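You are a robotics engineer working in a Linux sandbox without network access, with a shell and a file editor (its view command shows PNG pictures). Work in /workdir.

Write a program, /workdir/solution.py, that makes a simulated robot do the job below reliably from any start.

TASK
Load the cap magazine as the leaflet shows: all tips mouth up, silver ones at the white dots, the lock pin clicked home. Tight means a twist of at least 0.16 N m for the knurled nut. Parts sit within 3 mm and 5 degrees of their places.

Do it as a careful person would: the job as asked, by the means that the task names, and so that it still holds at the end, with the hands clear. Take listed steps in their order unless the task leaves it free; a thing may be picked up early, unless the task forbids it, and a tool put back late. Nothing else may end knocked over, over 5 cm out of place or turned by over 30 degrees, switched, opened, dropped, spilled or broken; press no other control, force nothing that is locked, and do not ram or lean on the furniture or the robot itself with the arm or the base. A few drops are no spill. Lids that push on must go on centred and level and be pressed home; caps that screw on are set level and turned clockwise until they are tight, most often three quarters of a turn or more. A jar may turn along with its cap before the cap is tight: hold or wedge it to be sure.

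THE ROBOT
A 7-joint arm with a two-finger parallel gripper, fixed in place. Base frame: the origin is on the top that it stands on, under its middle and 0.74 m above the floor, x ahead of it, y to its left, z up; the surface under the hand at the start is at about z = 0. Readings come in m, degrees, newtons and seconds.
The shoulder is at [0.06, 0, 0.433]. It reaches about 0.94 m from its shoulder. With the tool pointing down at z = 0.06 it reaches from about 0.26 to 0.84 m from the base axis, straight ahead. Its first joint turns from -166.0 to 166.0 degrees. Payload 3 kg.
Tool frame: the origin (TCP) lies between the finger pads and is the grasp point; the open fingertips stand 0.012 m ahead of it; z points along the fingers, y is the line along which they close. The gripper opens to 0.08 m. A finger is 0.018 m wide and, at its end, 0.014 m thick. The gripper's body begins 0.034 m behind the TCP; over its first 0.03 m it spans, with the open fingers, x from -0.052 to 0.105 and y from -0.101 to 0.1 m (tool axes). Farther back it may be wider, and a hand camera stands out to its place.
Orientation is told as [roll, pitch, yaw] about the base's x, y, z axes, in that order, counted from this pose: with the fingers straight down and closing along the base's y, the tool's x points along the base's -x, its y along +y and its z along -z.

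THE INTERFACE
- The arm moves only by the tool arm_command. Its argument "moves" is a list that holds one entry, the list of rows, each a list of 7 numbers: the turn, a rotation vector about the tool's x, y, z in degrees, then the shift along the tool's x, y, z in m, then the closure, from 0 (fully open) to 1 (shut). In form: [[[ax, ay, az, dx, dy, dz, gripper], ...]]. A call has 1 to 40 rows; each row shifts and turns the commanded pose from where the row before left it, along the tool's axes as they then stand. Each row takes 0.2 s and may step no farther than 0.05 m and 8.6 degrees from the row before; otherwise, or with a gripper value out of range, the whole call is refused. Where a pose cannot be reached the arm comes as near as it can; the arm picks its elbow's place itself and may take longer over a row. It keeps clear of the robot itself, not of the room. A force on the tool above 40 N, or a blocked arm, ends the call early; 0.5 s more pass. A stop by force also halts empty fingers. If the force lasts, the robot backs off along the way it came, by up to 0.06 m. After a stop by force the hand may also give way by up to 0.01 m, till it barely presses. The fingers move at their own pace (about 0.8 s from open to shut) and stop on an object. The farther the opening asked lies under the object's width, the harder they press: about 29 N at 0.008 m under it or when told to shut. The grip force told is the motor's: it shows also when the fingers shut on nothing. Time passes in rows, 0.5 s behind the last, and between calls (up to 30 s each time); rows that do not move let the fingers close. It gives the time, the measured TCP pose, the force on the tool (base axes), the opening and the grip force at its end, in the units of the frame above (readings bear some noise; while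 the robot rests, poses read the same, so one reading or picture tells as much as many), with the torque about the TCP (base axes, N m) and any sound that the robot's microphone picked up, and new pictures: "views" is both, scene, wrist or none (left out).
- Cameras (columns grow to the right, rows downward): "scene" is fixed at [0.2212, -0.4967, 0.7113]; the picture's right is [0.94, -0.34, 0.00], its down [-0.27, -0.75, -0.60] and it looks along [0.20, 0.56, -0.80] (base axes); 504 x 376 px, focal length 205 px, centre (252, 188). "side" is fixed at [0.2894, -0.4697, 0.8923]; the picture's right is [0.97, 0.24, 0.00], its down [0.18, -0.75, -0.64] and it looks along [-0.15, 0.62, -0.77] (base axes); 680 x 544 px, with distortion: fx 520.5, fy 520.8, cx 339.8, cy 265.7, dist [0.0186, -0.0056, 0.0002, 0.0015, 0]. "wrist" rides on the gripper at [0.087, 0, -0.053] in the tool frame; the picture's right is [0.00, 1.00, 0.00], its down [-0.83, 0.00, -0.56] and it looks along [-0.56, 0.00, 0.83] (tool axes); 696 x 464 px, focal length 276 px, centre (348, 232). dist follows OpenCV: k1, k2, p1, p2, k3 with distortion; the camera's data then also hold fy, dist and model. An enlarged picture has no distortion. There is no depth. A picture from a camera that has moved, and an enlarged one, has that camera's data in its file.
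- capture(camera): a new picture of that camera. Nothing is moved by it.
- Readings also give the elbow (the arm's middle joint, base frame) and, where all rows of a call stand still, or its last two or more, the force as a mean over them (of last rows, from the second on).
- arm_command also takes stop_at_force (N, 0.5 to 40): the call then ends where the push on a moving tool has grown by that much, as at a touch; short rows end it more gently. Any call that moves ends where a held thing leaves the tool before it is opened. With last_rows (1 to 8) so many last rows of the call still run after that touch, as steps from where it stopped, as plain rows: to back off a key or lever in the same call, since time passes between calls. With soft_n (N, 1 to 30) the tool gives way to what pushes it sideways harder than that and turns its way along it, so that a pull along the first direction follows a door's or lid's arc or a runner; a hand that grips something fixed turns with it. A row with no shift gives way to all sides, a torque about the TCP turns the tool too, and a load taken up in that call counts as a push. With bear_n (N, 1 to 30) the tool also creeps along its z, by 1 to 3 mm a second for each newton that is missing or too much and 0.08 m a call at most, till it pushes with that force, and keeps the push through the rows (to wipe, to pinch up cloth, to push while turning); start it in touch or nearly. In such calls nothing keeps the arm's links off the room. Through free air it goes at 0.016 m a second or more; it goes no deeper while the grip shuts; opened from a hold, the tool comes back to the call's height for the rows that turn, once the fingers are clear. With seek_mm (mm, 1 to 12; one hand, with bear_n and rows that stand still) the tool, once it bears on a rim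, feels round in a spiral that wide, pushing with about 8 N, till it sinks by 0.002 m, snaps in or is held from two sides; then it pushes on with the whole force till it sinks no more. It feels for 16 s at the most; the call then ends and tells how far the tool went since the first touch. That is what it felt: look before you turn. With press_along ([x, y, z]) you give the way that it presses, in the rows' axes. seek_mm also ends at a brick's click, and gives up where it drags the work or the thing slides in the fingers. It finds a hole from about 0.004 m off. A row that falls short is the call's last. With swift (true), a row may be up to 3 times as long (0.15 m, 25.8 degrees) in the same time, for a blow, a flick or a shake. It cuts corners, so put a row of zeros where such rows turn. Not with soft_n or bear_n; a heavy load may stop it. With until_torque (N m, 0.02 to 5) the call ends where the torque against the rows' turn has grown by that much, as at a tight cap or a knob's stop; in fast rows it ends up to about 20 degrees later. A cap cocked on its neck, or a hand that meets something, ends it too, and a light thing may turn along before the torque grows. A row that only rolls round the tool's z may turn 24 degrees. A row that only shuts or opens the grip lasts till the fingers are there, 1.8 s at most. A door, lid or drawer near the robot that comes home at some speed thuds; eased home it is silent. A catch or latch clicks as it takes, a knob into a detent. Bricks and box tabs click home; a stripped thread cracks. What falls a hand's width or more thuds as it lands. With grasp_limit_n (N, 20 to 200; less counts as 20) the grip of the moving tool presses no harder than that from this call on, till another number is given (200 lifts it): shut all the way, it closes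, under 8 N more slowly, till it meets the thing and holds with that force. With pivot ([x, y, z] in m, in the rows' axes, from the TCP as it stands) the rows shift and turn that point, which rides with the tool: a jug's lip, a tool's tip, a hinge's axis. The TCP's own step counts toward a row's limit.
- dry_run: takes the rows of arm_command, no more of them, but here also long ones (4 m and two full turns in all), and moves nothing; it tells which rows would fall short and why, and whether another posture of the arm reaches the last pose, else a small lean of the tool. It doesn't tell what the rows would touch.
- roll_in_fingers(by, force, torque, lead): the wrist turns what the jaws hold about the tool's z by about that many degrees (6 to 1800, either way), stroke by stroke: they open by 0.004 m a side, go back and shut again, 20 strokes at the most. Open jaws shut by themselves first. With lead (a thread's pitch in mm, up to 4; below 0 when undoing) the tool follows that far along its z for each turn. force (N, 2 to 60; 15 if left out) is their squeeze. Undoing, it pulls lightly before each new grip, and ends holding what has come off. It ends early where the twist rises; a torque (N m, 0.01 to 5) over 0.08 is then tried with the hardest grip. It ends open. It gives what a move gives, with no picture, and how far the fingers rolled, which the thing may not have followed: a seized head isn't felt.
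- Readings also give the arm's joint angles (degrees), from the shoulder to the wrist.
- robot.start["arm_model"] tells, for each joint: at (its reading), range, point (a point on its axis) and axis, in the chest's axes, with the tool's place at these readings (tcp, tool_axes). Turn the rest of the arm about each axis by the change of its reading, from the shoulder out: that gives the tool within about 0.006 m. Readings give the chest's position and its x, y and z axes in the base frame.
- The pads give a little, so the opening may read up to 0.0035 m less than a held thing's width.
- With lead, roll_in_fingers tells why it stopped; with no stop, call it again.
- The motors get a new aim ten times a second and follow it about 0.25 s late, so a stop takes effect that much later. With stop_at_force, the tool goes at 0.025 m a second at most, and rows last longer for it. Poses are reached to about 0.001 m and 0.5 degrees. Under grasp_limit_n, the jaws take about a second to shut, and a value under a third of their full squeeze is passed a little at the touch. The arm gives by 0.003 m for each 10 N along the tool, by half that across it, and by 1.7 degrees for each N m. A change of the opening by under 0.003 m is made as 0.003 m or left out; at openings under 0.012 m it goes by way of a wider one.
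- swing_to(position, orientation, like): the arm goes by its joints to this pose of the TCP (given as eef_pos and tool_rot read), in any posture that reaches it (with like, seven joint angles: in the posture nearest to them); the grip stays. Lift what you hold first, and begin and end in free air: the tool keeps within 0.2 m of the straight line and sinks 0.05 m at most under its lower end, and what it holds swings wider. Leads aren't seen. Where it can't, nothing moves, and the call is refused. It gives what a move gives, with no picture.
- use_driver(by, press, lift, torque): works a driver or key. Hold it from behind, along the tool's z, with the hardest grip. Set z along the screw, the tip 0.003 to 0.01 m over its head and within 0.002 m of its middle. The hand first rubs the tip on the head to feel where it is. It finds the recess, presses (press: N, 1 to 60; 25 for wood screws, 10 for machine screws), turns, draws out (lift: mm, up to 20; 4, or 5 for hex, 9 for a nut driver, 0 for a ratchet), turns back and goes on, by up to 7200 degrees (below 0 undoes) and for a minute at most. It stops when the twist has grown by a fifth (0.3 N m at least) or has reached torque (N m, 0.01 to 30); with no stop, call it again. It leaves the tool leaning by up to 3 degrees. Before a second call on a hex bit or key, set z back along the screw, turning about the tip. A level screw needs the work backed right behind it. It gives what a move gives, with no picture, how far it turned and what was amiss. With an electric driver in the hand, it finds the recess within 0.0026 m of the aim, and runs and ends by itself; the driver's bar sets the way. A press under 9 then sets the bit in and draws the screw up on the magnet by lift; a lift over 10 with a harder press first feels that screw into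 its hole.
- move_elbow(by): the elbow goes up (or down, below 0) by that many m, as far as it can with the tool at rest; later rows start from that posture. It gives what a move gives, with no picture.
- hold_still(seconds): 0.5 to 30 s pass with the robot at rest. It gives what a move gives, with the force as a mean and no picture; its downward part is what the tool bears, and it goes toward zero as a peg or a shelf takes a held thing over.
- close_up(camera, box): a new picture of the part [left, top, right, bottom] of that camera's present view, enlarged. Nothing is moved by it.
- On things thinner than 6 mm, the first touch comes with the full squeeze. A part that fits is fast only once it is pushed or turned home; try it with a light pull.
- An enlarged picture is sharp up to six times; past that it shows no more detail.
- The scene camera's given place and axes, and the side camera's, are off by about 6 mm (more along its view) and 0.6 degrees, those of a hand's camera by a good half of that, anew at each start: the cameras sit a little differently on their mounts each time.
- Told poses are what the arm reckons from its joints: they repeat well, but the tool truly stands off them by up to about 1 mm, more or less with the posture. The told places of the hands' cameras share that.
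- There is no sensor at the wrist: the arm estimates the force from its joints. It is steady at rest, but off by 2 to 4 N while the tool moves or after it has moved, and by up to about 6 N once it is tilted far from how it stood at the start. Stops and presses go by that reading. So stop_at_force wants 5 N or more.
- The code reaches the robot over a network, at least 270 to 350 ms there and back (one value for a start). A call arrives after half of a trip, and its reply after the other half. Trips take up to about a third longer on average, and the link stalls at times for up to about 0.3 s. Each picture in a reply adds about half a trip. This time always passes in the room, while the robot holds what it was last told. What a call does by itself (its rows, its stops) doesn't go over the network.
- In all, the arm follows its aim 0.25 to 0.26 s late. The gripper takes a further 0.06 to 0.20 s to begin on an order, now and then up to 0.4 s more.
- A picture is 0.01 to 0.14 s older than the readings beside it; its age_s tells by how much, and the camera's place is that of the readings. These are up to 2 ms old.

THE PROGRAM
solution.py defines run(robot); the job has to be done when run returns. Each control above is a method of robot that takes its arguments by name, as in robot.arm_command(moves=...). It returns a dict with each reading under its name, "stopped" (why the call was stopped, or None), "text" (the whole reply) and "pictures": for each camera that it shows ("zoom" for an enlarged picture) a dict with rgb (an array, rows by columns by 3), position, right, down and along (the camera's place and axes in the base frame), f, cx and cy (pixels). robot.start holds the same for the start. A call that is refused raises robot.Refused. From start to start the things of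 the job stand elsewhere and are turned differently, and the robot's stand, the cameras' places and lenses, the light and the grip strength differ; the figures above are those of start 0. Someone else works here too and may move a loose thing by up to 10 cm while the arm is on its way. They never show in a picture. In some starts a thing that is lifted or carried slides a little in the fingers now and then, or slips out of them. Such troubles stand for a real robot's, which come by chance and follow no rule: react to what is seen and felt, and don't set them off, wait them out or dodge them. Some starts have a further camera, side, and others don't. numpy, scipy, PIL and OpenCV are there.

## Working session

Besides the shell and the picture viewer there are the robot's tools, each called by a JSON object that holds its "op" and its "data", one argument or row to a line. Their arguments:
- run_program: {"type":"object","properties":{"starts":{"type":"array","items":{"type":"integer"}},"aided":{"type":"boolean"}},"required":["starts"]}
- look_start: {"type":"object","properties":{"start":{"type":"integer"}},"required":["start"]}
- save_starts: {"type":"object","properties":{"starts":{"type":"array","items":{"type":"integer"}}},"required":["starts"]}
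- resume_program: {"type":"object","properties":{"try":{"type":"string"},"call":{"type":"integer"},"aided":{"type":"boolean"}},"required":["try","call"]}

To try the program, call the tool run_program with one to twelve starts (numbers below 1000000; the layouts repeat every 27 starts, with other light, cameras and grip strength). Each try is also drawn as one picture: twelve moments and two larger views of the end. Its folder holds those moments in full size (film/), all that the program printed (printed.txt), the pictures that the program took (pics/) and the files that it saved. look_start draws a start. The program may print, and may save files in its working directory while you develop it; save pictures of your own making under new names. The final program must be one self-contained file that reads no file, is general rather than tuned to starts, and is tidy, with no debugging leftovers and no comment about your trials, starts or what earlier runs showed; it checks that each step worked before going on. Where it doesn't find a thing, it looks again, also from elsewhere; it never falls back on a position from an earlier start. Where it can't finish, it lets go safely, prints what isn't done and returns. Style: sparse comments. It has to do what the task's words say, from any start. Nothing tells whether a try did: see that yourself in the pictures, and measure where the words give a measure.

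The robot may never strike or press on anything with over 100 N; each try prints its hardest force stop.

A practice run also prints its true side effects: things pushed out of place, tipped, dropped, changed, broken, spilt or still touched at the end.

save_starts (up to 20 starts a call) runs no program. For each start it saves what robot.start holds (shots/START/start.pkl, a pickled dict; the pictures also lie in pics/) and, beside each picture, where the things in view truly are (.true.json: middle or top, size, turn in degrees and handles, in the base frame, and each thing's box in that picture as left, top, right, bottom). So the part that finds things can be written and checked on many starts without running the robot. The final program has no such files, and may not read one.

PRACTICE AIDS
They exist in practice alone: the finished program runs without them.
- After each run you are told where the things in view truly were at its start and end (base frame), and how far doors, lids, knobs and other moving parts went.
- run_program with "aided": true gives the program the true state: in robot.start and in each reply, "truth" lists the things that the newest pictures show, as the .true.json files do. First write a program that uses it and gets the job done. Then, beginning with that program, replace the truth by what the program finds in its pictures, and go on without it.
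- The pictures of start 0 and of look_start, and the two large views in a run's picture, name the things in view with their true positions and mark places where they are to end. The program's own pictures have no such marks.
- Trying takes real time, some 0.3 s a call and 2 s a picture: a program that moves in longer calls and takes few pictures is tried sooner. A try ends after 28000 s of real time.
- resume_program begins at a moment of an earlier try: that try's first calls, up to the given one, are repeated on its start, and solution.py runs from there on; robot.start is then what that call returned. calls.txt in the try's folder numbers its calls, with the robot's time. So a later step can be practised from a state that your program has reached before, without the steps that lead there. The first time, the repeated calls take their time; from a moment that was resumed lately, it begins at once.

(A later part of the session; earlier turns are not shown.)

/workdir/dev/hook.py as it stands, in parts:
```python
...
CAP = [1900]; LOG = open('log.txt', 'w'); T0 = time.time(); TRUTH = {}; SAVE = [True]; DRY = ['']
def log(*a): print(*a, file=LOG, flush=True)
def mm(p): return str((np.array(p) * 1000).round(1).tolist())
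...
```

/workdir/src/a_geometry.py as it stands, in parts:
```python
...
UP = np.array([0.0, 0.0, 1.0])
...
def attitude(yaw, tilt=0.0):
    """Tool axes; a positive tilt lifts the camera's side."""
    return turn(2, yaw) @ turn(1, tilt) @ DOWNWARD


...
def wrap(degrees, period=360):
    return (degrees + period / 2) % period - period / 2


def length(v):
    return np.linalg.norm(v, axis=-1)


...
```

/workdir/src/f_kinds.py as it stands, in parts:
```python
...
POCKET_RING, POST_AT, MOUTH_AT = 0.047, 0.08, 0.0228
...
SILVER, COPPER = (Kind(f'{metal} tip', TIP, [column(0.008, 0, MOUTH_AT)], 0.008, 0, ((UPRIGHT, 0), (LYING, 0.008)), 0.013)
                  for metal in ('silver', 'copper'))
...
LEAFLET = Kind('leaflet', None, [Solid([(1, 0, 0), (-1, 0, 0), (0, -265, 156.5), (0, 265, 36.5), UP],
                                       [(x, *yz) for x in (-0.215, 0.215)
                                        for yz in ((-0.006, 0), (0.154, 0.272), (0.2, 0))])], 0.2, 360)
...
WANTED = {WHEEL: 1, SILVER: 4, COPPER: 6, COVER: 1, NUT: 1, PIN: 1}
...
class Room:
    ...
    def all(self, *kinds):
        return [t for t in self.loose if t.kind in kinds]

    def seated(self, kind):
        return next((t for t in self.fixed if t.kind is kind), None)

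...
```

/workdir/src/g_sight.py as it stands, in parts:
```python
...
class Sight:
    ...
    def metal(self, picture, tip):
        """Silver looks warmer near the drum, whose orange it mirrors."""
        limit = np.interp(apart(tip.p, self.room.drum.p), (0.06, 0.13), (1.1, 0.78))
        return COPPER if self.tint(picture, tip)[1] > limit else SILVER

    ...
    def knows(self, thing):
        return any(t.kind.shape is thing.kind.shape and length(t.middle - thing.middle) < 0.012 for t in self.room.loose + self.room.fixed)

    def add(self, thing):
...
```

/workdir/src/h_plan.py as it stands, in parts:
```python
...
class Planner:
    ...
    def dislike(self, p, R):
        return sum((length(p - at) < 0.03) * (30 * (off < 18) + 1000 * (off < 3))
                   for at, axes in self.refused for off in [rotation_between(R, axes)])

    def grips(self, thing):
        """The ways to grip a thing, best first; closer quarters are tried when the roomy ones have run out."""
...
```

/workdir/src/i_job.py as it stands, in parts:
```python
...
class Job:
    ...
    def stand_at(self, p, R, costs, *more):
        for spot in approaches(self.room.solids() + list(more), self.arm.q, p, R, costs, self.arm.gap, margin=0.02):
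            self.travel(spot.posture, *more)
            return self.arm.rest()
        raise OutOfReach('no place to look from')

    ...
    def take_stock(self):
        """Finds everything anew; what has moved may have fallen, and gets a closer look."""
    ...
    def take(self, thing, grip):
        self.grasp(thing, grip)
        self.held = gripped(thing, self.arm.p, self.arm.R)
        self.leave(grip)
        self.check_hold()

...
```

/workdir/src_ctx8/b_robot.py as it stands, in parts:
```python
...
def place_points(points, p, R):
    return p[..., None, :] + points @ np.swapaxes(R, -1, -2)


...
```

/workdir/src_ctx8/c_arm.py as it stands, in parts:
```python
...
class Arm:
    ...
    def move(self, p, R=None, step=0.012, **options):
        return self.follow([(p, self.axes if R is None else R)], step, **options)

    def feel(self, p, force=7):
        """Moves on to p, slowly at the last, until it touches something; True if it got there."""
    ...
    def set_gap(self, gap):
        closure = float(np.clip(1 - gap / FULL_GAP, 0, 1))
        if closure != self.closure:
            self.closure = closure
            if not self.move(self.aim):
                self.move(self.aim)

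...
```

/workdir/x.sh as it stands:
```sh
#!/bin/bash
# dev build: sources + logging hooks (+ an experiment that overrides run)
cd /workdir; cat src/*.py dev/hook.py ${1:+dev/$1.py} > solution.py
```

```bash
cd /workdir && cat > dev/leaf.py <<'E'
def before(job):
    CAP[0] = 1300
    room, arm = job.room, job.arm
    job.take_stock()
    leaflet = room.seated(LEAFLET)
    tip = min(room.all(SILVER), key=lambda t: job.planner.dislike(t.p[None], t.R[None]) + next(job.planner.grips(t)).cost)
    job.take(tip, next(job.planner.grips(tip)))
    p = leaflet.p + leaflet.R @ np.array([0.02, -0.03, 0.045])
    yaws = np.arange(0, 360, 10)
    job.stand_at(np.tile(p + 0.06 * UP, (36, 1)), attitude(yaws, 0), abs(wrap(yaws - leaflet.yaw - 270)))
    arm.feel(p)
    arm.set_gap(0.03); job.held = None
    arm.move(arm.aim + 0.06 * UP)
    WANTED[SILVER] = 9
    job.take_stock()
    log('FOUND', [(t.kind.name, mm(t.middle)) for t in room.all(SILVER)])
    WANTED[SILVER] = 4
    CAP[0] = time.time() - T0 + 250
E
python3 dev/mkr.py 048_start93 1 leaf; grep -n "install\[" runs/048_start93/log.txt | head -3
```

```text
101:install[56] t73.5 real37 wheel[274.5, 300.1, 26.0]
118:install[95] t136.9 real64 silver tip[288.8, 255.3, 26.0]
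135:install[123] t180.3 real81 silver tip[312.8, 327.5, 26.0]
```

{"op": "resume_program", "data": {
  "try": "048_start93",
  "call": 95,
  "aided": true
}}

```text
start 93: the program crashed; ended at 1699 s after 890 calls; force stops 0; side effects: rev tip9 is still touched; picture: runs/052_start93/film.png
truly, at the start (base frame, m): pocket wheel middle [0.063, 0.444, 0.013], turned 157.0 degrees; copper tip middle [0.022, 0.551, 0.012], turned 9.0 degrees; copper tip middle [0.097, 0.561, 0.012], turned -118.0 degrees; copper tip middle [0.181, 0.545, 0.012], turned -180.0 degrees; copper tip middle [0.26, 0.64, 0.016], turned -90.0 degrees; copper tip middle [0.3, 0.6, 0.016], turned -90.0 degrees; copper tip middle [0.393, 0.67, 0.012], turned 133.0 degrees; silver tip middle [0.18, -0.022, 0.012], turned 56.0 degrees; silver tip middle [0.24, 0.0, 0.016], turned -90.0 degrees; silver tip middle [0.339, -0.136, 0.012], turned -37.0 degrees; silver tip middle [0.349, 0.083, 0.012], turned 31.0 degrees; drum cover middle [0.223, 0.113, 0.009], turned -161.0 degrees; knurled nut middle [0.236, 0.723, 0.008], turned 55.0 degrees; lock pin middle [0.422, 0.121, 0.008], turned -157.0 degrees; copper tip block middle [0.26, 0.62, 0.008], turned -90.0 degrees; leaflet middle [0.487, 0.403, 0.133], turned -83.0 degrees
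truly, at the end (base frame, m): pocket wheel middle [0.275, 0.3, 0.039], turned -87.0 degrees; copper tip middle [0.258, 0.344, 0.038], turned 40.0 degrees; copper tip middle [0.322, 0.302, 0.038], turned -69.0 degrees; copper tip middle [0.314, 0.274, 0.038], turned 130.0 degrees; copper tip middle [0.238, 0.27, 0.038], turned -70.0 degrees; copper tip middle [0.235, 0.325, 0.038], turned -179.0 degrees; copper tip middle [0.263, 0.255, 0.11], turned 143.0 degrees; silver tip middle [0.287, 0.345, 0.038], turned 167.0 degrees; silver tip middle [0.311, 0.329, 0.038], turned 112.0 degrees; silver tip middle [0.228, 0.298, 0.038], turned -165.0 degrees; silver tip middle [0.291, 0.256, 0.038], turned 61.0 degrees; drum cover middle [0.223, 0.113, 0.009], turned -161.0 degrees; knurled nut middle [0.236, 0.723, 0.008], turned 55.0 degrees; lock pin middle [0.422, 0.121, 0.008], turned -157.0 degrees; pin block middle [0.36, 0.13, 0.011], turned -90.0 degrees; leaflet middle [0.492, 0.404, 0.133], turned -83.0 degrees
Stopped Overtime()
Traceback (most recent call last):
  File "solution.py", line 2069, in run
    job.withdraw(); log('END real', round(time.time() - T0))
    ~~~~~~~~~~~~^^
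  File "solution.py", line 1963, in g
    try: r = f(self, *a, **k)
             ~^^^^^^^^^^^^^^^
  File "solution.py", line 1901, in withdraw
    self.set_down()
    ~~~~~~~~~~~~~^^
  File "solution.py", line 1963, in g
    try: r = f(self, *a, **k)
             ~^^^^^^^^^^^^^^^
  File "solution.py", line 1670, in set_down
    self.check_hold()
    ~~~~~~~~~~~~~~~^^
  File "solution.py", line 1650, in check_hold
    seen = self.sight.hold(self.held) or self.held
           ~~~~~~~~~~~~~~~^^^^^^^^^^^
  File "solution.py", line 1989, in hold
    seen = _hold(self, held)
  File "solution.py", line 1134, in hold
    picture = self.picture(arm.p + arm.R @ held.middle, 1.3 * kind.extent + 0.012)
  File "solution.py", line 1938, in picture
    if time.time() - T0 > CAP[0]: raise Overtime
                                  ^^^^^^^^^^^^^^
<run_path>.Overtime
```

```bash
cd /workdir && grep -n "install\[\|TROUBLE\|^search\|^study\|-> [a-z]* tip \[\|come\[\|hold\[\|FOUND" runs/052_start93/log.txt | cut -c1-170 | sed -n 1,80p
```

```text
117:study[41] t182.2 real54 nut [235.2, 723.2, 11.0] 0.025
121:study[51] t202.1 real63 copper tip [392.3, 669.7, 13.0] 0.025
124:  -> copper tip [392.4, 670.0, 0.0] axis [-0.  0.  1.] q [0.28 0.35 0.29 0.37 0.5  0.62 0.62 0.4  0.28 0.19 0.61 0.08 0.56 0.63 0.46 0.66 0.32 0.16 0.13 0.57 0.9  0.9
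125:study[61] t220.3 real71 copper tip [180.1, 544.9, 13.0] 0.025
128:  -> copper tip [180.2, 544.8, 0.0] axis [ 0. -0.  1.] q [0.24 0.26 0.28 0.29 0.52 0.67 0.58 0.48 0.26 0.16 0.44 0.21 0.54 0.66 0.5  0.63 0.26 0.19 0.26 0.51 0.92 0.9
129:study[70] t236.4 real79 copper tip [20.8, 551.3, 13.0] 0.025
132:  -> copper tip [20.9, 550.9, 0.0] axis [-0. -0.  1.] q [0.37 0.38 0.47 0.29 0.88 0.83 0.96 0.85 0.55 0.5  0.74 0.54 0.52 0.61 0.41 0.66 0.33 0.48 0.22 0.4  0.83 0.83
133:study[79] t252.3 real87 copper tip [95.9, 561.2, 13.0] 0.025
136:  -> copper tip [96.0, 561.1, 0.0] axis [ 0. -0.  1.] q [0.21 0.19 0.3  0.26 0.47 0.56 0.34 0.61 0.27 0.24 0.11 0.55 0.64 0.71 0.62 0.65 0.42 0.74 0.29 0.33 0.91 0.91
137:study[88] t267.9 real95 cover [235.4, 117.9, 4.0] 0.025
143:study[98] t287.0 real103 pin [429.5, 124.5, 8.0] 0.025
147:study[108] t303.0 real111 silver tip [347.6, 83.1, 13.0] 0.025
150:  -> silver tip [348.0, 83.3, 0.0] axis [ 0. -0.  1.] q [0.37 0.36 0.34 0.53 0.53 0.65 0.55 0.47 0.34 0.41 0.42 0.22 0.38 0.57 0.55 0.27 0.26 0.18 0.61 0.06 0.86 0.86
151:study[118] t320.4 real119 silver tip [179.2, -21.2, 13.0] 0.025
154:  -> silver tip [179.5, -21.2, 0.0] axis [ 0. -0.  1.] q [0.25 0.38 0.31 0.23 0.3  0.16 0.37 0.58 0.29 0.37 0.22 0.36 0.36 0.66 0.23 0.24 0.22 0.53 0.16 0.15 0.84 0.8
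155:study[127] t335.3 real126 silver tip [338.9, -136.5, 13.0] 0.025
158:  -> silver tip [338.9, -136.0, 0.0] axis [-0. -0.  1.] q [0.42 0.38 0.48 0.5  0.42 0.58 0.4  0.24 0.33 0.34 0.34 0.33 0.45 0.57 0.26 0.53 0.16 0.18 0.   0.37 0.88 0.
159:search[136] t350.9 real133 silver tip
162:  come[137] to [338.9, -136.0, 27.1] yaw-60 tilt0 cost21 way [0.0, 0.0, 35.0] q [-26.  23.  -0. 166.  -0.  -9.  34.]
164:  hold[149] silver tip moved [-0.4, 0.1, 0.2] turned [0.  1.5 0. ] now [-0.0, 0.1, 13.9] q0.84/0.84 gap 14.9
319:study[228] t481.1 real192 silver tip [385.6, 385.9, 8.0] 0.025
322:  -> silver tip [383.3, 373.0, 8.0] axis [0.19 0.98 0.  ] q [0.27 0.28 0.19 0.54 0.33 0.45 0.45 0.35 0.3  0.36 0.34 0.33 0.43 0.41 0.46 0.56 0.36 0.37 0.35 0.51 0.9  
323:search[240] t502.4 real200 silver tip
324:study[240] t502.4 real200 silver tip [338.9, -136.0, 12.0] 0.055
327:study[252] t524.8 real213 silver tip [258.9, -19.8, 15.0] 0.07
330:study[261] t543.1 real230 silver tip [130.0, -90.0, 12.0] 0.055
333:study[270] t567.9 real243 silver tip [130.0, 0.0, 12.0] 0.055
336:study[279] t586.5 real257 silver tip [50.0, -130.0, 12.0] 0.055
339:study[288] t608.0 real269 silver tip [359.2, 130.0, 21.0] 0.07
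342:study[298] t631.4 real286 silver tip [235.5, 117.7, 4.0] 0.07
345:study[307] t656.6 real303 silver tip [130.0, 90.0, 12.0] 0.055
348:study[316] t682.2 real318 silver tip [401.2, 186.2, 12.0] 0.06
351:study[326] t705.7 real334 silver tip [329.4, 230.0, 20.0] 0.055
354:study[335] t729.0 real353 silver tip [130.0, 180.0, 12.0] 0.055
357:study[344] t755.1 real367 silver tip [219.4, 230.2, 20.0] 0.055
360:study[354] t778.9 real382 silver tip [389.0, 285.5, 12.0] 0.06
363:study[364] t804.8 real401 silver tip [50.0, 200.0, 12.0] 0.055
366:study[373] t829.3 real413 silver tip [274.5, 300.1, 32.0] 0.07
369:study[383] t852.3 real438 silver tip [329.7, 370.0, 20.0] 0.055
372:study[392] t886.7 real457 silver tip [219.7, 370.2, 20.0] 0.055
375:study[401] t911.1 real474 silver tip [376.8, 384.7, 12.0] 0.06
378:study[410] t935.9 real490 silver tip [364.7, 484.0, 12.0] 0.06
381:study[419] t959.9 real504 silver tip [352.5, 583.2, 12.0] 0.06
384:study[428] t982.6 real520 silver tip [259.5, 620.1, 15.0] 0.07
386:  -> copper tip [271.6, 638.8, 42.3] axis [-0.58  0.08 -0.81] q [0.31 0.26 0.13 0.29 0.06 0.   0.34 0.   0.7  0.43 0.29 0.   0.65 0.31 0.56 0.4  0.41 0.86 0.38 0.21 0
387:FOUND [('silver tip', '[179.2, -21.4, 13.0]'), ('silver tip', '[347.7, 82.9, 13.0]'), ('silver tip', '[239.7, 0.3, 17.0]'), ('silver tip', '[385.8, 385.8, 8.0]')]
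525:search[492] t1079.2 real567 silver tip
526:install[492] t1079.2 real567 silver tip[288.7, 255.3, 26.0]
529:  come[493] to [347.8, 82.7, 27.1] yaw-120 tilt0 cost28 way [0.0, 0.0, 35.0] q [ 48.  26. -14. 155.  95.   6.  61.]
531:  hold[506] silver tip moved [0.1, 0.2, -0.3] turned [ 0.  -0.3 -0. ] now [0.2, 0.2, 13.8] q0.86/0.86 gap 14.9
532:  come[506] to [288.6, 255.0, 54.5] yaw-90 tilt0 cost20 way [0.0, 0.0, 35.0] q [ 86.  20. -24. 158.  63.   9.  91.]
537:  hold[513] silver tip moved [-0.3, -0.0, 0.7] turned [ 0.   1.1 -0. ] now [-0.1, 0.2, 14.5] q0.80/0.80 gap 14.9
544:install[526] t1133.1 real584 silver tip[312.8, 327.5, 26.0]
547:  come[527] to [239.5, 0.3, 31.1] yaw-190 tilt0 cost30 way [0.0, 0.0, 35.0] q [ 34.  23. -13. 164. 141.   8.  70.]
549:  hold[544] silver tip moved [0.3, 0.1, -0.1] turned [-0.  -1.4 -0. ] now [0.5, 0.1, 14.1] q0.86/0.85 gap 14.9
550:  come[544] to [313.6, 327.6, 54.7] yaw10 tilt1 cost23 way [0.0, 0.0, 35.0] q [ 51.  20.   2. 150.   2.  10.  40.]
554:  hold[552] silver tip moved [-0.3, -0.1, 0.6] turned [-0.   1.5 -0. ] now [0.2, -0.0, 14.7] q0.85/0.82 gap 14.9
561:install[560] t1184.7 real601 silver tip[289.6, 344.6, 26.0]
564:  come[561] to [181.0, -21.3, 29.5] yaw-170 tilt-29 cost123 way [60.0, 0.0, 35.0] q [ -9.  42.  12. 139. 157. -31.  16.]
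566:  hold[579] silver tip moved [-0.0, 0.1, -0.4] turned [0.  0.2 0. ] now [7.3, 0.1, 14.4] q0.82/0.82 gap 14.9
567:  come[579] to [289.1, 345.3, 56.1] yaw-60 tilt-30 cost41 way [0.0, 0.0, 35.0] q [  45.   26.   17.  137.  -47.   47. -197.]
571:  hold[589] silver tip moved [-0.2, 0.1, 0.5] turned [ 0.   1.4 -0. ] now [7.0, 0.2, 15.0] q0.77/0.77 gap 14.9
578:install[597] t1250.8 real623 silver tip[227.5, 300.3, 26.0]
581:  come[598] to [378.4, 383.7, 15.9] yaw-178 tilt28 cost274 way [0.0, 0.0, 35.0] q [  97.   48.  -36.  140.    1.  -11. -110.]
583:  hold[616] silver tip NOT MADE OUT gap 23.4
585:  hold[618] silver tip NOT MADE OUT gap 23.4
586:  come[618] to [524.9, 13.5, 18.2] yaw-10 tilt0 cost20 way [0.0, 0.0, 35.0] q [  3.  31.  -1. 140.   2.   9.  10.]
587:  hold[625] silver tip moved [0.0, 0.1, 0.0] turned [0. 0. 0.] now [2.4, -1.5, 10.3] q0.50/0.51 gap 23.1
589:  TROUBLE in install[633]: the silver tip needs another grip
590:install[633] t1327.0 real667 silver tip[227.5, 300.3, 26.0]
593:  come[634] to [520.8, 3.9, 15.2] yaw-100 tilt46 cost35 way [0.0, 0.0, 35.0] q [-14.  37.   3. 130.  75.  46.  19.]
595:  TROUBLE in grasp[639]: the silver tip has shifted
596:  TROUBLE in take[639]: the silver tip has shifted
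597:  TROUBLE in install[639]: the silver tip has shifted
598:install[639] t1336.6 real670 silver tip[227.5, 300.3, 26.0]
601:  come[639] to [520.2, 4.1, 15.2] yaw-110 tilt46 cost35 way [0.0, 0.0, 35.0] q [-37.  39.  26. 133.  78.  31.  19.]
603:  hold[656] silver tip moved [0.1, -0.1, 0.4] turned [-0.  -0.9  0. ] now [0.9, -0.1, 11.6] q0.59/0.51 gap 14.9
604:  come[656] to [222.9, 306.0, 55.6] yaw-50 tilt-43 cost47 way [0.0, 0.0, 35.0] q [  76.   23.   -1.  144.  -45.   51. -194.]
608:  hold[666] silver tip moved [0.6, 0.0, -0.1] turned [ 0.   3.7 -0. ] now [1.5, -0.1, 11.6] q0.79/0.83 gap 14.9
615:install[679] t1395.0 real686 copper tip[313.3, 273.5, 26.0]
```

```bash
cd /workdir && python3 - <<'E'
def sub(f, a, b):
    s = open(f'src/{f}.py').read(); assert s.count(a) == 1, (f, a, s.count(a)); open(f'src/{f}.py', 'w').write(s.replace(a, b))
sub('g_sight', '''        return any(t.kind.shape is thing.kind.shape and length(t.middle - thing.middle) < 0.012 for t in self.room.loose + self.room.fixed)
''', '''        marks = np.array([thing.kind.middle, MOUTH_AT * UP])
        return any(length(place_points(marks, t.p, t.R) - place_points(marks, thing.p, thing.R)).min() < 0.012
                   for t in self.room.loose + self.room.fixed if t.kind.shape is thing.kind.shape)
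''')
E
./x.sh
```

```text
(no output)
```

{"op": "run_program", "data": {
  "starts": [108,109,110,111,112,113,114,115,116,117,118,119],
  "aided": true
}}

```text
start 108: the program ran to its end; ended at 1329 s after 753 calls; force stops 0; side effects: none; picture: runs/053_start108/film.png
truly, at the start (base frame, m): pocket wheel middle [0.132, 0.306, 0.013], turned -45.0 degrees; copper tip middle [0.204, 0.45, 0.012], turned 34.0 degrees; copper tip middle [0.319, 0.648, 0.012], turned -71.0 degrees; copper tip middle [0.264, 0.512, 0.016], turned -94.0 degrees; copper tip middle [0.266, 0.552, 0.016], turned -94.0 degrees; copper tip middle [0.303, 0.509, 0.016], turned -94.0 degrees; copper tip middle [0.215, 0.664, 0.012], turned 104.0 degrees; silver tip middle [0.158, -0.121, 0.012], turned 87.0 degrees; silver tip middle [0.113, -0.149, 0.012], turned 6.0 degrees; silver tip middle [0.224, -0.204, 0.012], turned 5.0 degrees; silver tip middle [0.419, -0.07, 0.012], turned -32.0 degrees; drum cover middle [0.237, 0.005, 0.009], turned -160.0 degrees; knurled nut middle [0.466, 0.049, 0.008], turned 4.0 degrees; lock pin middle [0.375, 0.044, 0.008], turned 65.0 degrees; copper tip block middle [0.265, 0.532, 0.008], turned -94.0 degrees
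truly, at the end (base frame, m): pocket wheel middle [0.275, 0.2, 0.039], turned -90.0 degrees; copper tip middle [0.313, 0.173, 0.038], turned -19.0 degrees; copper tip middle [0.261, 0.156, 0.038], turned 18.0 degrees; copper tip middle [0.322, 0.201, 0.038], turned 134.0 degrees; copper tip middle [0.237, 0.228, 0.038], turned 124.0 degrees; copper tip middle [0.26, 0.245, 0.038], turned -117.0 degrees; copper tip middle [0.237, 0.172, 0.038], turned -156.0 degrees; silver tip middle [0.228, 0.2, 0.038], turned 166.0 degrees; silver tip middle [0.289, 0.245, 0.038], turned -167.0 degrees; silver tip middle [0.313, 0.228, 0.038], turned 43.0 degrees; silver tip middle [0.29, 0.156, 0.038], turned -155.0 degrees; drum cover middle [0.275, 0.186, 0.06], turned -90.0 degrees; knurled nut middle [0.275, 0.2, 0.077], turned 141.0 degrees; lock pin middle [0.275, 0.12, 0.054], turned 23.0 degrees; pin block middle [0.365, 0.005, 0.011], turned -74.0 degrees; coated tip block middle [0.26, -0.12, 0.008], turned -90.0 degrees

start 109: the program ran to its end; ended at 1546 s after 922 calls; force stops 0; side effects: none; picture: runs/053_start109/film.png
truly, at the start (base frame, m): pocket wheel middle [0.405, 0.374, 0.013], turned 170.0 degrees; copper tip middle [0.559, 0.486, 0.012], turned -95.0 degrees; copper tip middle [0.485, 0.487, 0.012], turned 52.0 degrees; copper tip middle [0.573, 0.352, 0.012], turned -121.0 degrees; copper tip middle [0.744, 0.39, 0.016], turned -171.0 degrees; copper tip middle [0.583, 0.416, 0.012], turned -8.0 degrees; copper tip middle [0.75, 0.351, 0.016], turned -171.0 degrees; silver tip middle [0.16, -0.073, 0.012], turned 50.0 degrees; silver tip middle [0.208, -0.028, 0.016], turned -124.0 degrees; silver tip middle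 [0.246, -0.25, 0.012], turned -111.0 degrees; silver tip middle [0.242, -0.05, 0.016], turned -124.0 degrees; drum cover middle [0.298, 0.071, 0.009], turned 150.0 degrees; knurled nut middle [0.665, 0.25, 0.008], turned -55.0 degrees; lock pin middle [0.373, -0.102, 0.008], turned -104.0 degrees; pin block middle [0.417, -0.021, 0.011], turned -135.0 degrees; leaflet middle [0.671, -0.069, 0.133], turned -124.0 degrees
truly, at the end (base frame, m): pocket wheel middle [0.477, 0.16, 0.039], turned -135.0 degrees; copper tip middle [0.498, 0.202, 0.038], turned -66.0 degrees; copper tip middle [0.435, 0.138, 0.038], turned -12.0 degrees; copper tip middle [0.485, 0.113, 0.038], turned -162.0 degrees; copper tip middle [0.431, 0.167, 0.038], turned 169.0 degrees; copper tip middle [0.511, 0.127, 0.038], turned -19.0 degrees; copper tip middle [0.47, 0.206, 0.038], turned -101.0 degrees; silver tip middle [0.444, 0.192, 0.038], turned 130.0 degrees; silver tip middle [0.524, 0.153, 0.038], turned -129.0 degrees; silver tip middle [0.519, 0.181, 0.038], turned 1.0 degrees; silver tip middle [0.456, 0.117, 0.038], turned 147.0 degrees; drum cover middle [0.467, 0.15, 0.06], turned -135.0 degrees; knurled nut middle [0.477, 0.159, 0.077], turned -61.0 degrees; lock pin middle [0.421, 0.103, 0.054], turned -54.0 degrees; pin block middle [0.417, -0.021, 0.011], turned -135.0 degrees; leaflet middle [0.671, -0.069, 0.133], turned -124.0 degrees

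start 110: the program ran to its end; ended at 1642 s after 980 calls; force stops 0; side effects: none; picture: runs/053_start110/film.png
truly, at the start (base frame, m): pocket wheel middle [0.317, 0.459, 0.013], turned -29.0 degrees; copper tip middle [0.116, 0.525, 0.012], turned 22.0 degrees; copper tip middle [0.311, 0.79, 0.012], turned 56.0 degrees; copper tip middle [0.26, 0.6, 0.016], turned -90.0 degrees; copper tip middle [0.321, 0.673, 0.012], turned -55.0 degrees; copper tip middle [0.388, 0.62, 0.012], turned -59.0 degrees; copper tip middle [0.321, 0.724, 0.012], turned 123.0 degrees; silver tip middle [0.251, -0.144, 0.012], turned 155.0 degrees; silver tip middle [0.32, -0.047, 0.012], turned -122.0 degrees; silver tip middle [0.366, 0.006, 0.012], turned -102.0 degrees; drum cover middle [0.237, 0.105, 0.009], turned -160.0 degrees; knurled nut middle [0.488, 0.537, 0.008], turned 36.0 degrees; lock pin middle [0.39, 0.204, 0.008], turned 56.0 degrees; copper tip block middle [0.26, 0.62, 0.008], turned -90.0 degrees
truly, at the end (base frame, m): pocket wheel middle [0.275, 0.3, 0.039], turned -90.0 degrees; copper tip middle [0.313, 0.273, 0.038], turned -29.0 degrees; copper tip middle [0.26, 0.255, 0.038], turned 136.0 degrees; copper tip middle [0.322, 0.3, 0.038], turned -29.0 degrees; copper tip middle [0.237, 0.327, 0.038], turned -45.0 degrees; copper tip middle [0.26, 0.344, 0.038], turned -10.0 degrees; copper tip middle [0.237, 0.272, 0.038], turned 143.0 degrees; silver tip middle [0.289, 0.344, 0.038], turned -95.0 degrees; silver tip middle [0.228, 0.299, 0.038], turned -13.0 degrees; silver tip middle [0.313, 0.328, 0.038], turned 145.0 degrees; silver tip middle [0.289, 0.255, 0.038], turned 8.0 degrees; drum cover middle [0.275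, 0.286, 0.06], turned -89.0 degrees; knurled nut middle [0.275, 0.3, 0.077], turned 46.0 degrees; lock pin middle [0.275, 0.22, 0.054], turned -144.0 degrees; pin block middle [0.36, 0.13, 0.011], turned -90.0 degrees; leaflet middle [0.534, 0.187, 0.133], turned -94.0 degrees

start 111: the program ran to its end; ended at 2615 s after 1410 calls; force stops 0; side effects: rev tip2 on the floor; picture: runs/053_start111/film.png
truly, at the start (base frame, m): pocket wheel middle [0.569, 0.406, 0.013], turned 50.0 degrees; copper tip middle [0.722, 0.404, 0.016], turned -139.0 degrees; copper tip middle [0.69, 0.457, 0.012], turned -96.0 degrees; copper tip middle [0.749, 0.373, 0.016], turned -139.0 degrees; copper tip middle [0.779, 0.4, 0.016], turned -139.0 degrees; copper tip middle [0.684, 0.265, 0.012], turned 40.0 degrees; copper tip middle [0.795, 0.294, 0.012], turned -135.0 degrees; silver tip middle [0.237, -0.175, 0.012], turned 33.0 degrees; silver tip middle [0.254, 0.014, 0.016], turned -140.0 degrees; silver tip middle [0.337, -0.137, 0.012], turned -169.0 degrees; silver tip middle [0.28, -0.017, 0.016], turned -140.0 degrees; drum cover middle [0.383, 0.054, 0.009], turned 151.0 degrees; knurled nut middle [0.721, 0.306, 0.008], turned 118.0 degrees; lock pin middle [0.522, -0.103, 0.008], turned 51.0 degrees; pin block middle [0.488, -0.021, 0.011], turned -135.0 degrees; coated tip block middle [0.252, -0.015, 0.008], turned -140.0 degrees
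truly, at the end (base frame, m): pocket wheel middle [0.548, 0.159, 0.039], turned -134.0 degrees; copper tip middle [0.722, 0.404, 0.016], turned -139.0 degrees; copper tip middle [0.69, 0.457, 0.012], turned -96.0 degrees; copper tip middle [0.749, 0.373, 0.016], turned -139.0 degrees; copper tip middle [0.779, 0.4, 0.016], turned -139.0 degrees; copper tip middle [0.684, 0.265, 0.012], turned 40.0 degrees; copper tip middle [0.795, 0.294, 0.012], turned -135.0 degrees; silver tip middle [0.594, 0.153, 0.038], turned -146.0 degrees; silver tip middle [-0.445, 0.343, -0.732], turned -149.0 degrees; silver tip middle [0.527, 0.117, 0.038], turned -98.0 degrees; silver tip middle [0.59, 0.182, 0.038], turned 119.0 degrees; drum cover middle [0.383, 0.054, 0.009], turned 151.0 degrees; knurled nut middle [0.721, 0.306, 0.008], turned 118.0 degrees; lock pin middle [0.522, -0.103, 0.008], turned 51.0 degrees; coated tip block middle [0.252, -0.014, 0.008], turned -140.0 degrees; pin block middle [0.488, -0.021, 0.011], turned -135.0 degrees
OVERTIME

start 112: the program ran to its end; ended at 654 s after 467 calls; force stops 0; side effects: none; picture: runs/053_start112/film.png
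truly, at the start (base frame, m): pocket wheel middle [0.515, 0.301, 0.013], turned 117.0 degrees; copper tip middle [0.56, 0.414, 0.012], turned -113.0 degrees; copper tip middle [0.636, 0.337, 0.012], turned 40.0 degrees; copper tip middle [0.662, 0.265, 0.012], turned 112.0 degrees; copper tip middle [0.733, 0.188, 0.016], turned -159.0 degrees; copper tip middle [0.71, 0.137, 0.016], turned -159.0 degrees; copper tip middle [0.759, 0.266, 0.012], turned 161.0 degrees; silver tip middle [0.204, -0.041, 0.012], turned 69.0 degrees; silver tip middle [0.24, -0.099, 0.016], turned -135.0 degrees; silver tip middle [0.225, -0.237, 0.012], turned 132.0 degrees; silver tip middle [0.269, -0.127, 0.016], turned -135.0 degrees; drum cover middle [0.267, 0.044, 0.009], turned 129.0 degrees; knurled nut middle [0.651, 0.498, 0.008], turned -160.0 degrees; lock pin middle [0.521, -0.091, 0.008], turned 160.0 degrees; copper tip block middle [0.714, 0.181, 0.008], turned -159.0 degrees
truly, at the end (base frame, m): pocket wheel middle [0.477, 0.088, 0.039], turned -135.0 degrees; copper tip middle [0.56, 0.414, 0.012], turned -113.0 degrees; copper tip middle [0.636, 0.337, 0.012], turned 40.0 degrees; copper tip middle [0.662, 0.265, 0.012], turned 112.0 degrees; copper tip middle [0.733, 0.188, 0.016], turned -159.0 degrees; copper tip middle [0.71, 0.137, 0.016], turned -159.0 degrees; copper tip middle [0.759, 0.266, 0.012], turned 161.0 degrees; silver tip middle [0.14, -0.036, 0.008], turned 86.0 degrees; silver tip middle [0.518, 0.109, 0.038], turned -95.0 degrees; silver tip middle [0.456, 0.047, 0.038], turned 132.0 degrees; silver tip middle [0.523, 0.081, 0.038], turned 65.0 degrees; drum cover middle [0.267, 0.044, 0.009], turned 129.0 degrees; knurled nut middle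 [0.651, 0.498, 0.008], turned -160.0 degrees; lock pin middle [0.521, -0.091, 0.008], turned 160.0 degrees
Stopped: no silver tip can be taken. Still to be fitted: silver tip, copper tip, copper tip, copper tip, copper tip, copper tip, copper tip, cover, nut, pin. The nut is not tightened.

start 113: the program ran to its end; ended at 1229 s after 695 calls; force stops 0; side effects: none; picture: runs/053_start113/film.png
truly, at the start (base frame, m): pocket wheel middle [0.29, 0.481, 0.013], turned -147.0 degrees; copper tip middle [0.14, 0.566, 0.012], turned 143.0 degrees; copper tip middle [0.074, 0.606, 0.012], turned -144.0 degrees; copper tip middle [0.26, 0.6, 0.016], turned -90.0 degrees; copper tip middle [0.424, 0.534, 0.012], turned 68.0 degrees; copper tip middle [0.428, 0.603, 0.012], turned 46.0 degrees; copper tip middle [0.491, 0.576, 0.012], turned -66.0 degrees; silver tip middle [0.174, -0.01, 0.012], turned 104.0 degrees; silver tip middle [0.322, -0.016, 0.012], turned -92.0 degrees; silver tip middle [0.364, -0.041, 0.012], turned 74.0 degrees; silver tip middle [0.421, -0.003, 0.012], turned 74.0 degrees; drum cover middle [0.237, 0.105, 0.009], turned -160.0 degrees; knurled nut middle [0.383, 0.314, 0.008], turned -29.0 degrees; lock pin middle [0.361, 0.069, 0.008], turned 82.0 degrees; copper tip block middle [0.26, 0.62, 0.008], turned -90.0 degrees
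truly, at the end (base frame, m): pocket wheel middle [0.275, 0.3, 0.039], turned -88.0 degrees; copper tip middle [0.314, 0.273, 0.038], turned -96.0 degrees; copper tip middle [0.236, 0.326, 0.038], turned 75.0 degrees; copper tip middle [0.259, 0.344, 0.038], turned 170.0 degrees; copper tip middle [0.322, 0.301, 0.038], turned 129.0 degrees; copper tip middle [0.238, 0.271, 0.038], turned 80.0 degrees; copper tip middle [0.262, 0.254, 0.038], turned 24.0 degrees; silver tip middle [0.228, 0.298, 0.038], turned -84.0 degrees; silver tip middle [0.288, 0.345, 0.038], turned 9.0 degrees; silver tip middle [0.312, 0.329, 0.038], turned 75.0 degrees; silver tip middle [0.291, 0.255, 0.038], turned 103.0 degrees; drum cover middle [0.275, 0.286, 0.06], turned -91.0 degrees; knurled nut middle [0.275, 0.3, 0.077], turned -19.0 degrees; lock pin middle [0.275, 0.22, 0.054], turned -9.0 degrees; pin block middle [0.36, 0.13, 0.011], turned -90.0 degrees; leaflet middle [0.558, 0.248, 0.133], turned -96.0 degrees

start 114: the program ran to its end; ended at 1179 s after 675 calls; force stops 0; side effects: none; picture: runs/053_start114/film.png
truly, at the start (base frame, m): pocket wheel middle [0.036, 0.325, 0.013], turned -84.0 degrees; copper tip middle [0.046, 0.509, 0.012], turned -120.0 degrees; copper tip middle [0.086, 0.57, 0.012], turned -16.0 degrees; copper tip middle [0.198, 0.526, 0.012], turned 131.0 degrees; copper tip middle [0.225, 0.706, 0.012], turned 174.0 degrees; copper tip middle [0.373, 0.591, 0.016], turned -74.0 degrees; copper tip middle [0.426, 0.615, 0.012], turned 105.0 degrees; silver tip middle [0.373, 0.008, 0.012], turned 119.0 degrees; silver tip middle [0.2, -0.036, 0.016], turned -87.0 degrees; drum cover middle [0.235, 0.105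, 0.009], turned -162.0 degrees; knurled nut middle [0.423, 0.24, 0.008], turned 167.0 degrees; lock pin middle [0.385, 0.187, 0.008], turned -129.0 degrees; leaflet middle [0.579, 0.325, 0.133], turned -87.0 degrees; pin block middle [0.36, 0.13, 0.011], turned -90.0 degrees; copper tip block middle [0.329, 0.599, 0.008], turned -74.0 degrees
truly, at the end (base frame, m): pocket wheel middle [0.275, 0.3, 0.039], turned -92.0 degrees; copper tip middle [0.322, 0.299, 0.038], turned -81.0 degrees; copper tip middle [0.262, 0.345, 0.038], turned -146.0 degrees; copper tip middle [0.313, 0.271, 0.038], turned -101.0 degrees; copper tip middle [0.26, 0.255, 0.038], turned -126.0 degrees; copper tip middle [0.238, 0.329, 0.038], turned -143.0 degrees; copper tip middle [0.237, 0.274, 0.038], turned 95.0 degrees; silver tip middle [0.229, 0.301, 0.038], turned 50.0 degrees; silver tip middle [0.289, 0.255, 0.038], turned -162.0 degrees; silver tip middle [0.314, 0.327, 0.038], turned -26.0 degrees; drum cover middle [0.275, 0.286, 0.06], turned -90.0 degrees; knurled nut middle [0.275, 0.3, 0.077], turned -175.0 degrees; lock pin middle [0.275, 0.22, 0.054], turned 4.0 degrees; pin block middle [0.36, 0.13, 0.011], turned -90.0 degrees; leaflet middle [0.579, 0.325, 0.133], turned -87.0 degrees; coated tip block middle [0.181, -0.057, 0.008], turned -87.0 degrees

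start 115: the program ran to its end; ended at 1382 s after 830 calls; force stops 0; side effects: none; picture: runs/053_start115/film.png
truly, at the start (base frame, m): pocket wheel middle [0.411, 0.338, 0.013], turned -165.0 degrees; copper tip middle [0.656, 0.191, 0.016], turned -170.0 degrees; copper tip middle [0.796, 0.288, 0.012], turned -114.0 degrees; copper tip middle [0.663, 0.152, 0.016], turned -170.0 degrees; copper tip middle [0.844, 0.296, 0.012], turned -55.0 degrees; copper tip middle [0.584, 0.217, 0.012], turned -160.0 degrees; copper tip middle [0.779, 0.188, 0.012], turned -30.0 degrees; silver tip middle [0.291, -0.207, 0.012], turned -57.0 degrees; silver tip middle [0.24, -0.099, 0.016], turned -135.0 degrees; silver tip middle [0.244, -0.291, 0.012], turned -110.0 degrees; silver tip middle [0.386, -0.213, 0.012], turned -82.0 degrees; drum cover middle [0.313, -0.022, 0.009], turned 155.0 degrees; knurled nut middle [0.616, 0.358, 0.008], turned -14.0 degrees; lock pin middle [0.494, -0.121, 0.008], turned 12.0 degrees
truly, at the end (base frame, m): pocket wheel middle [0.477, 0.088, 0.039], turned -134.0 degrees; copper tip middle [0.498, 0.131, 0.038], turned -121.0 degrees; copper tip middle [0.43, 0.095, 0.038], turned -115.0 degrees; copper tip middle [0.511, 0.055, 0.038], turned -69.0 degrees; copper tip middle [0.435, 0.066, 0.038], turned 35.0 degrees; copper tip middle [0.485, 0.042, 0.038], turned 160.0 degrees; copper tip middle [0.469, 0.135, 0.038], turned 39.0 degrees; silver tip middle [0.524, 0.081, 0.038], turned 4.0 degrees; silver tip middle [0.519, 0.11, 0.038], turned -75.0 degrees; silver tip middle [0.443, 0.121, 0.038], turned 54.0 degrees; silver tip middle [0.456, 0.046, 0.038], turned -42.0 degrees; drum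 cover middle [0.467, 0.079, 0.06], turned -135.0 degrees; knurled nut middle [0.477, 0.088, 0.077], turned -25.0 degrees; lock pin middle [0.421, 0.032, 0.054], turned -54.0 degrees; pin block middle [0.417, -0.092, 0.011], turned -135.0 degrees; coated tip block middle [0.24, -0.127, 0.008], turned -135.0 degrees

start 116: the program ran to its end; ended at 2215 s after 1191 calls; force stops 11, the hardest at 56 N; side effects: none; picture: runs/053_start116/film.png
truly, at the start (base frame, m): pocket wheel middle [0.116, 0.371, 0.013], turned -36.0 degrees; copper tip middle [0.09, 0.506, 0.012], turned 175.0 degrees; copper tip middle [0.17, 0.491, 0.012], turned -105.0 degrees; copper tip middle [0.274, 0.496, 0.016], turned -93.0 degrees; copper tip middle [0.138, 0.622, 0.012], turned -138.0 degrees; copper tip middle [0.314, 0.494, 0.016], turned -93.0 degrees; copper tip middle [0.316, 0.534, 0.016], turned -93.0 degrees; silver tip middle [0.276, -0.176, 0.012], turned -86.0 degrees; silver tip middle [0.376, -0.182, 0.012], turned 31.0 degrees; silver tip middle [0.372, -0.087, 0.012], turned -79.0 degrees; drum cover middle [0.218, 0.008, 0.009], turned -159.0 degrees; knurled nut middle [0.395, 0.515, 0.008], turned 53.0 degrees; lock pin middle [0.408, 0.12, 0.008], turned -126.0 degrees; leaflet middle [0.565, 0.129, 0.133], turned -95.0 degrees; pin block middle [0.36, 0.03, 0.011], turned -90.0 degrees
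truly, at the end (base frame, m): pocket wheel middle [0.275, 0.2, 0.039], turned -89.0 degrees; copper tip middle [0.09, 0.506, 0.012], turned 175.0 degrees; copper tip middle [0.17, 0.491, 0.012], turned -105.0 degrees; copper tip middle [0.274, 0.496, 0.016], turned -93.0 degrees; copper tip middle [0.138, 0.622, 0.012], turned -138.0 degrees; copper tip middle [0.314, 0.494, 0.016], turned -93.0 degrees; copper tip middle [0.316, 0.534, 0.016], turned -93.0 degrees; silver tip middle [0.289, 0.245, 0.038], turned -66.0 degrees; silver tip middle [0.291, 0.156, 0.038], turned -148.0 degrees; silver tip middle [0.313, 0.228, 0.038], turned -19.0 degrees; drum cover middle [0.218, 0.008, 0.009], turned -159.0 degrees; knurled nut middle [0.395, 0.515, 0.008], turned 53.0 degrees; lock pin middle [0.408, 0.12, 0.008], turned -126.0 degrees; pin block middle [0.36, 0.03, 0.011], turned -90.0 degrees; leaflet middle [0.565, 0.129, 0.133], turned -95.0 degrees; coated tip block middle [0.275, -0.13, 0.008], turned -92.0 degrees
Stopped: the arm was stopped on its way. Still to be fitted: silver tip, copper tip, copper tip, copper tip, copper tip, copper tip, copper tip, cover, nut, pin. The nut is not tightened.

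start 117: the program ran to its end; ended at 1932 s after 1229 calls; force stops 0; side effects: none; picture: runs/053_start117/film.png
truly, at the start (base frame, m): pocket wheel middle [0.391, 0.517, 0.013], turned -91.0 degrees; copper tip middle [0.071, 0.503, 0.012], turned -36.0 degrees; copper tip middle [0.286, 0.753, 0.012], turned -56.0 degrees; copper tip middle [0.252, 0.607, 0.016], turned -88.0 degrees; copper tip middle [0.175, 0.723, 0.012], turned -18.0 degrees; copper tip middle [0.292, 0.608, 0.016], turned -88.0 degrees; copper tip middle [0.236, 0.502, 0.012], turned 101.0 degrees; silver tip middle [0.37, 0.041, 0.012], turned -4.0 degrees; silver tip middle [0.251, -0.111, 0.012], turned 154.0 degrees; silver tip middle [0.309, -0.046, 0.012], turned 52.0 degrees; drum cover middle [0.237, 0.105, 0.009], turned -160.0 degrees; knurled nut middle [0.098, 0.582, 0.008], turned -39.0 degrees; lock pin middle [0.428, 0.066, 0.008], turned -27.0 degrees; leaflet middle [0.59, 0.256, 0.133], turned -90.0 degrees; pin block middle [0.36, 0.13, 0.011], turned -90.0 degrees; copper tip block middle [0.251, 0.627, 0.008], turned -88.0 degrees
truly, at the end (base frame, m): pocket wheel middle [0.275, 0.3, 0.039], turned -91.0 degrees; copper tip middle [0.322, 0.298, 0.038], turned 13.0 degrees; copper tip middle [0.26, 0.255, 0.038], turned 28.0 degrees; copper tip middle [0.262, 0.345, 0.038], turned -69.0 degrees; copper tip middle [0.236, 0.273, 0.038], turned -30.0 degrees; copper tip middle [0.238, 0.329, 0.038], turned 163.0 degrees; copper tip middle [0.312, 0.271, 0.038], turned 61.0 degrees; silver tip middle [0.288, 0.255, 0.038], turned 96.0 degrees; silver tip middle [0.228, 0.301, 0.038], turned 115.0 degrees; silver tip middle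 [0.291, 0.344, 0.038], turned -126.0 degrees; silver tip middle [0.314, 0.326, 0.038], turned -21.0 degrees; drum cover middle [0.275, 0.286, 0.06], turned -90.0 degrees; knurled nut middle [0.275, 0.3, 0.077], turned -69.0 degrees; lock pin middle [0.275, 0.22, 0.054], turned 36.0 degrees; pin block middle [0.36, 0.13, 0.011], turned -90.0 degrees; leaflet middle [0.59, 0.256, 0.133], turned -90.0 degrees

start 118: the program ran to its end; ended at 1336 s after 776 calls; force stops 0; side effects: none; picture: runs/053_start118/film.png
truly, at the start (base frame, m): pocket wheel middle [0.561, 0.282, 0.013], turned -46.0 degrees; copper tip middle [0.569, 0.48, 0.012], turned 84.0 degrees; copper tip middle [0.709, 0.501, 0.012], turned -173.0 degrees; copper tip middle [0.707, 0.305, 0.016], turned -159.0 degrees; copper tip middle [0.699, 0.457, 0.012], turned -40.0 degrees; copper tip middle [0.721, 0.267, 0.016], turned -159.0 degrees; copper tip middle [0.787, 0.238, 0.012], turned -102.0 degrees; silver tip middle [0.154, -0.218, 0.012], turned -47.0 degrees; silver tip middle [0.179, -0.082, 0.016], turned -135.0 degrees; silver tip middle [0.319, -0.128, 0.012], turned 3.0 degrees; silver tip middle [0.282, -0.178, 0.012], turned -43.0 degrees; drum cover middle [0.276, -0.005, 0.009], turned 136.0 degrees; knurled nut middle [0.702, 0.128, 0.008], turned -119.0 degrees; lock pin middle [0.55, -0.115, 0.008], turned 68.0 degrees; leaflet middle [0.704, -0.152, 0.133], turned -133.0 degrees; pin block middle [0.417, -0.092, 0.011], turned -135.0 degrees
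truly, at the end (base frame, m): pocket wheel middle [0.477, 0.088, 0.039], turned -136.0 degrees; copper tip middle [0.435, 0.068, 0.038], turned 72.0 degrees; copper tip middle [0.432, 0.096, 0.038], turned -174.0 degrees; copper tip middle [0.51, 0.054, 0.038], turned -80.0 degrees; copper tip middle [0.47, 0.135, 0.038], turned -110.0 degrees; copper tip middle [0.485, 0.042, 0.038], turned -170.0 degrees; copper tip middle [0.499, 0.13, 0.038], turned -103.0 degrees; silver tip middle [0.519, 0.109, 0.038], turned -106.0 degrees; silver tip middle [0.445, 0.121, 0.038], turned -35.0 degrees; silver tip middle [0.456, 0.046, 0.038], turned 133.0 degrees; silver tip middle [0.524, 0.081, 0.038], turned -33.0 degrees; drum cover middle [0.468, 0.079, 0.06], turned -135.0 degrees; knurled nut middle [0.477, 0.089, 0.077], turned -127.0 degrees; lock pin middle [0.421, 0.032, 0.055], turned -70.0 degrees; pin block middle [0.417, -0.092, 0.011], turned -135.0 degrees; leaflet middle [0.704, -0.152, 0.133], turned -133.0 degrees

start 119: the program ran to its end; ended at 1875 s after 1044 calls; force stops 0; side effects: none; picture: runs/053_start119/film.png
truly, at the start (base frame, m): pocket wheel middle [0.853, 0.265, 0.013], turned -139.0 degrees; copper tip middle [0.775, 0.444, 0.012], turned 35.0 degrees; copper tip middle [0.584, 0.513, 0.012], turned 67.0 degrees; copper tip middle [0.679, 0.353, 0.016], turned -129.0 degrees; copper tip middle [0.704, 0.384, 0.016], turned -129.0 degrees; copper tip middle [0.71, 0.327, 0.016], turned -129.0 degrees; copper tip middle [0.735, 0.359, 0.016], turned -129.0 degrees; silver tip middle [0.179, 0.06, 0.012], turned 94.0 degrees; silver tip middle [0.31, -0.06, 0.016], turned -135.0 degrees; silver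 tip middle [0.368, -0.147, 0.012], turned 37.0 degrees; silver tip middle [0.338, -0.089, 0.016], turned -135.0 degrees; drum cover middle [0.36, 0.067, 0.009], turned 154.0 degrees; knurled nut middle [0.454, 0.235, 0.008], turned -126.0 degrees; lock pin middle [0.427, -0.052, 0.008], turned 8.0 degrees; pin block middle [0.488, -0.021, 0.011], turned -135.0 degrees; leaflet middle [0.701, -0.071, 0.133], turned -135.0 degrees
truly, at the end (base frame, m): pocket wheel middle [0.548, 0.159, 0.039], turned -136.0 degrees; copper tip middle [0.505, 0.138, 0.038], turned 115.0 degrees; copper tip middle [0.58, 0.125, 0.038], turned -44.0 degrees; copper tip middle [0.554, 0.112, 0.038], turned -7.0 degrees; copper tip middle [0.541, 0.205, 0.038], turned 108.0 degrees; copper tip middle [0.57, 0.2, 0.038], turned -95.0 degrees; copper tip middle [0.501, 0.167, 0.038], turned -104.0 degrees; silver tip middle [0.59, 0.18, 0.038], turned 163.0 degrees; silver tip middle [0.594, 0.151, 0.038], turned 126.0 degrees; silver tip middle [0.526, 0.117, 0.038], turned 77.0 degrees; silver tip middle [0.515, 0.192, 0.038], turned -165.0 degrees; drum cover middle [0.538, 0.149, 0.06], turned -135.0 degrees; knurled nut middle [0.548, 0.159, 0.077], turned -151.0 degrees; lock pin middle [0.491, 0.102, 0.054], turned -56.0 degrees; pin block middle [0.488, -0.021, 0.011], turned -135.0 degrees; leaflet middle [0.701, -0.071, 0.133], turned -135.0 degrees
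```

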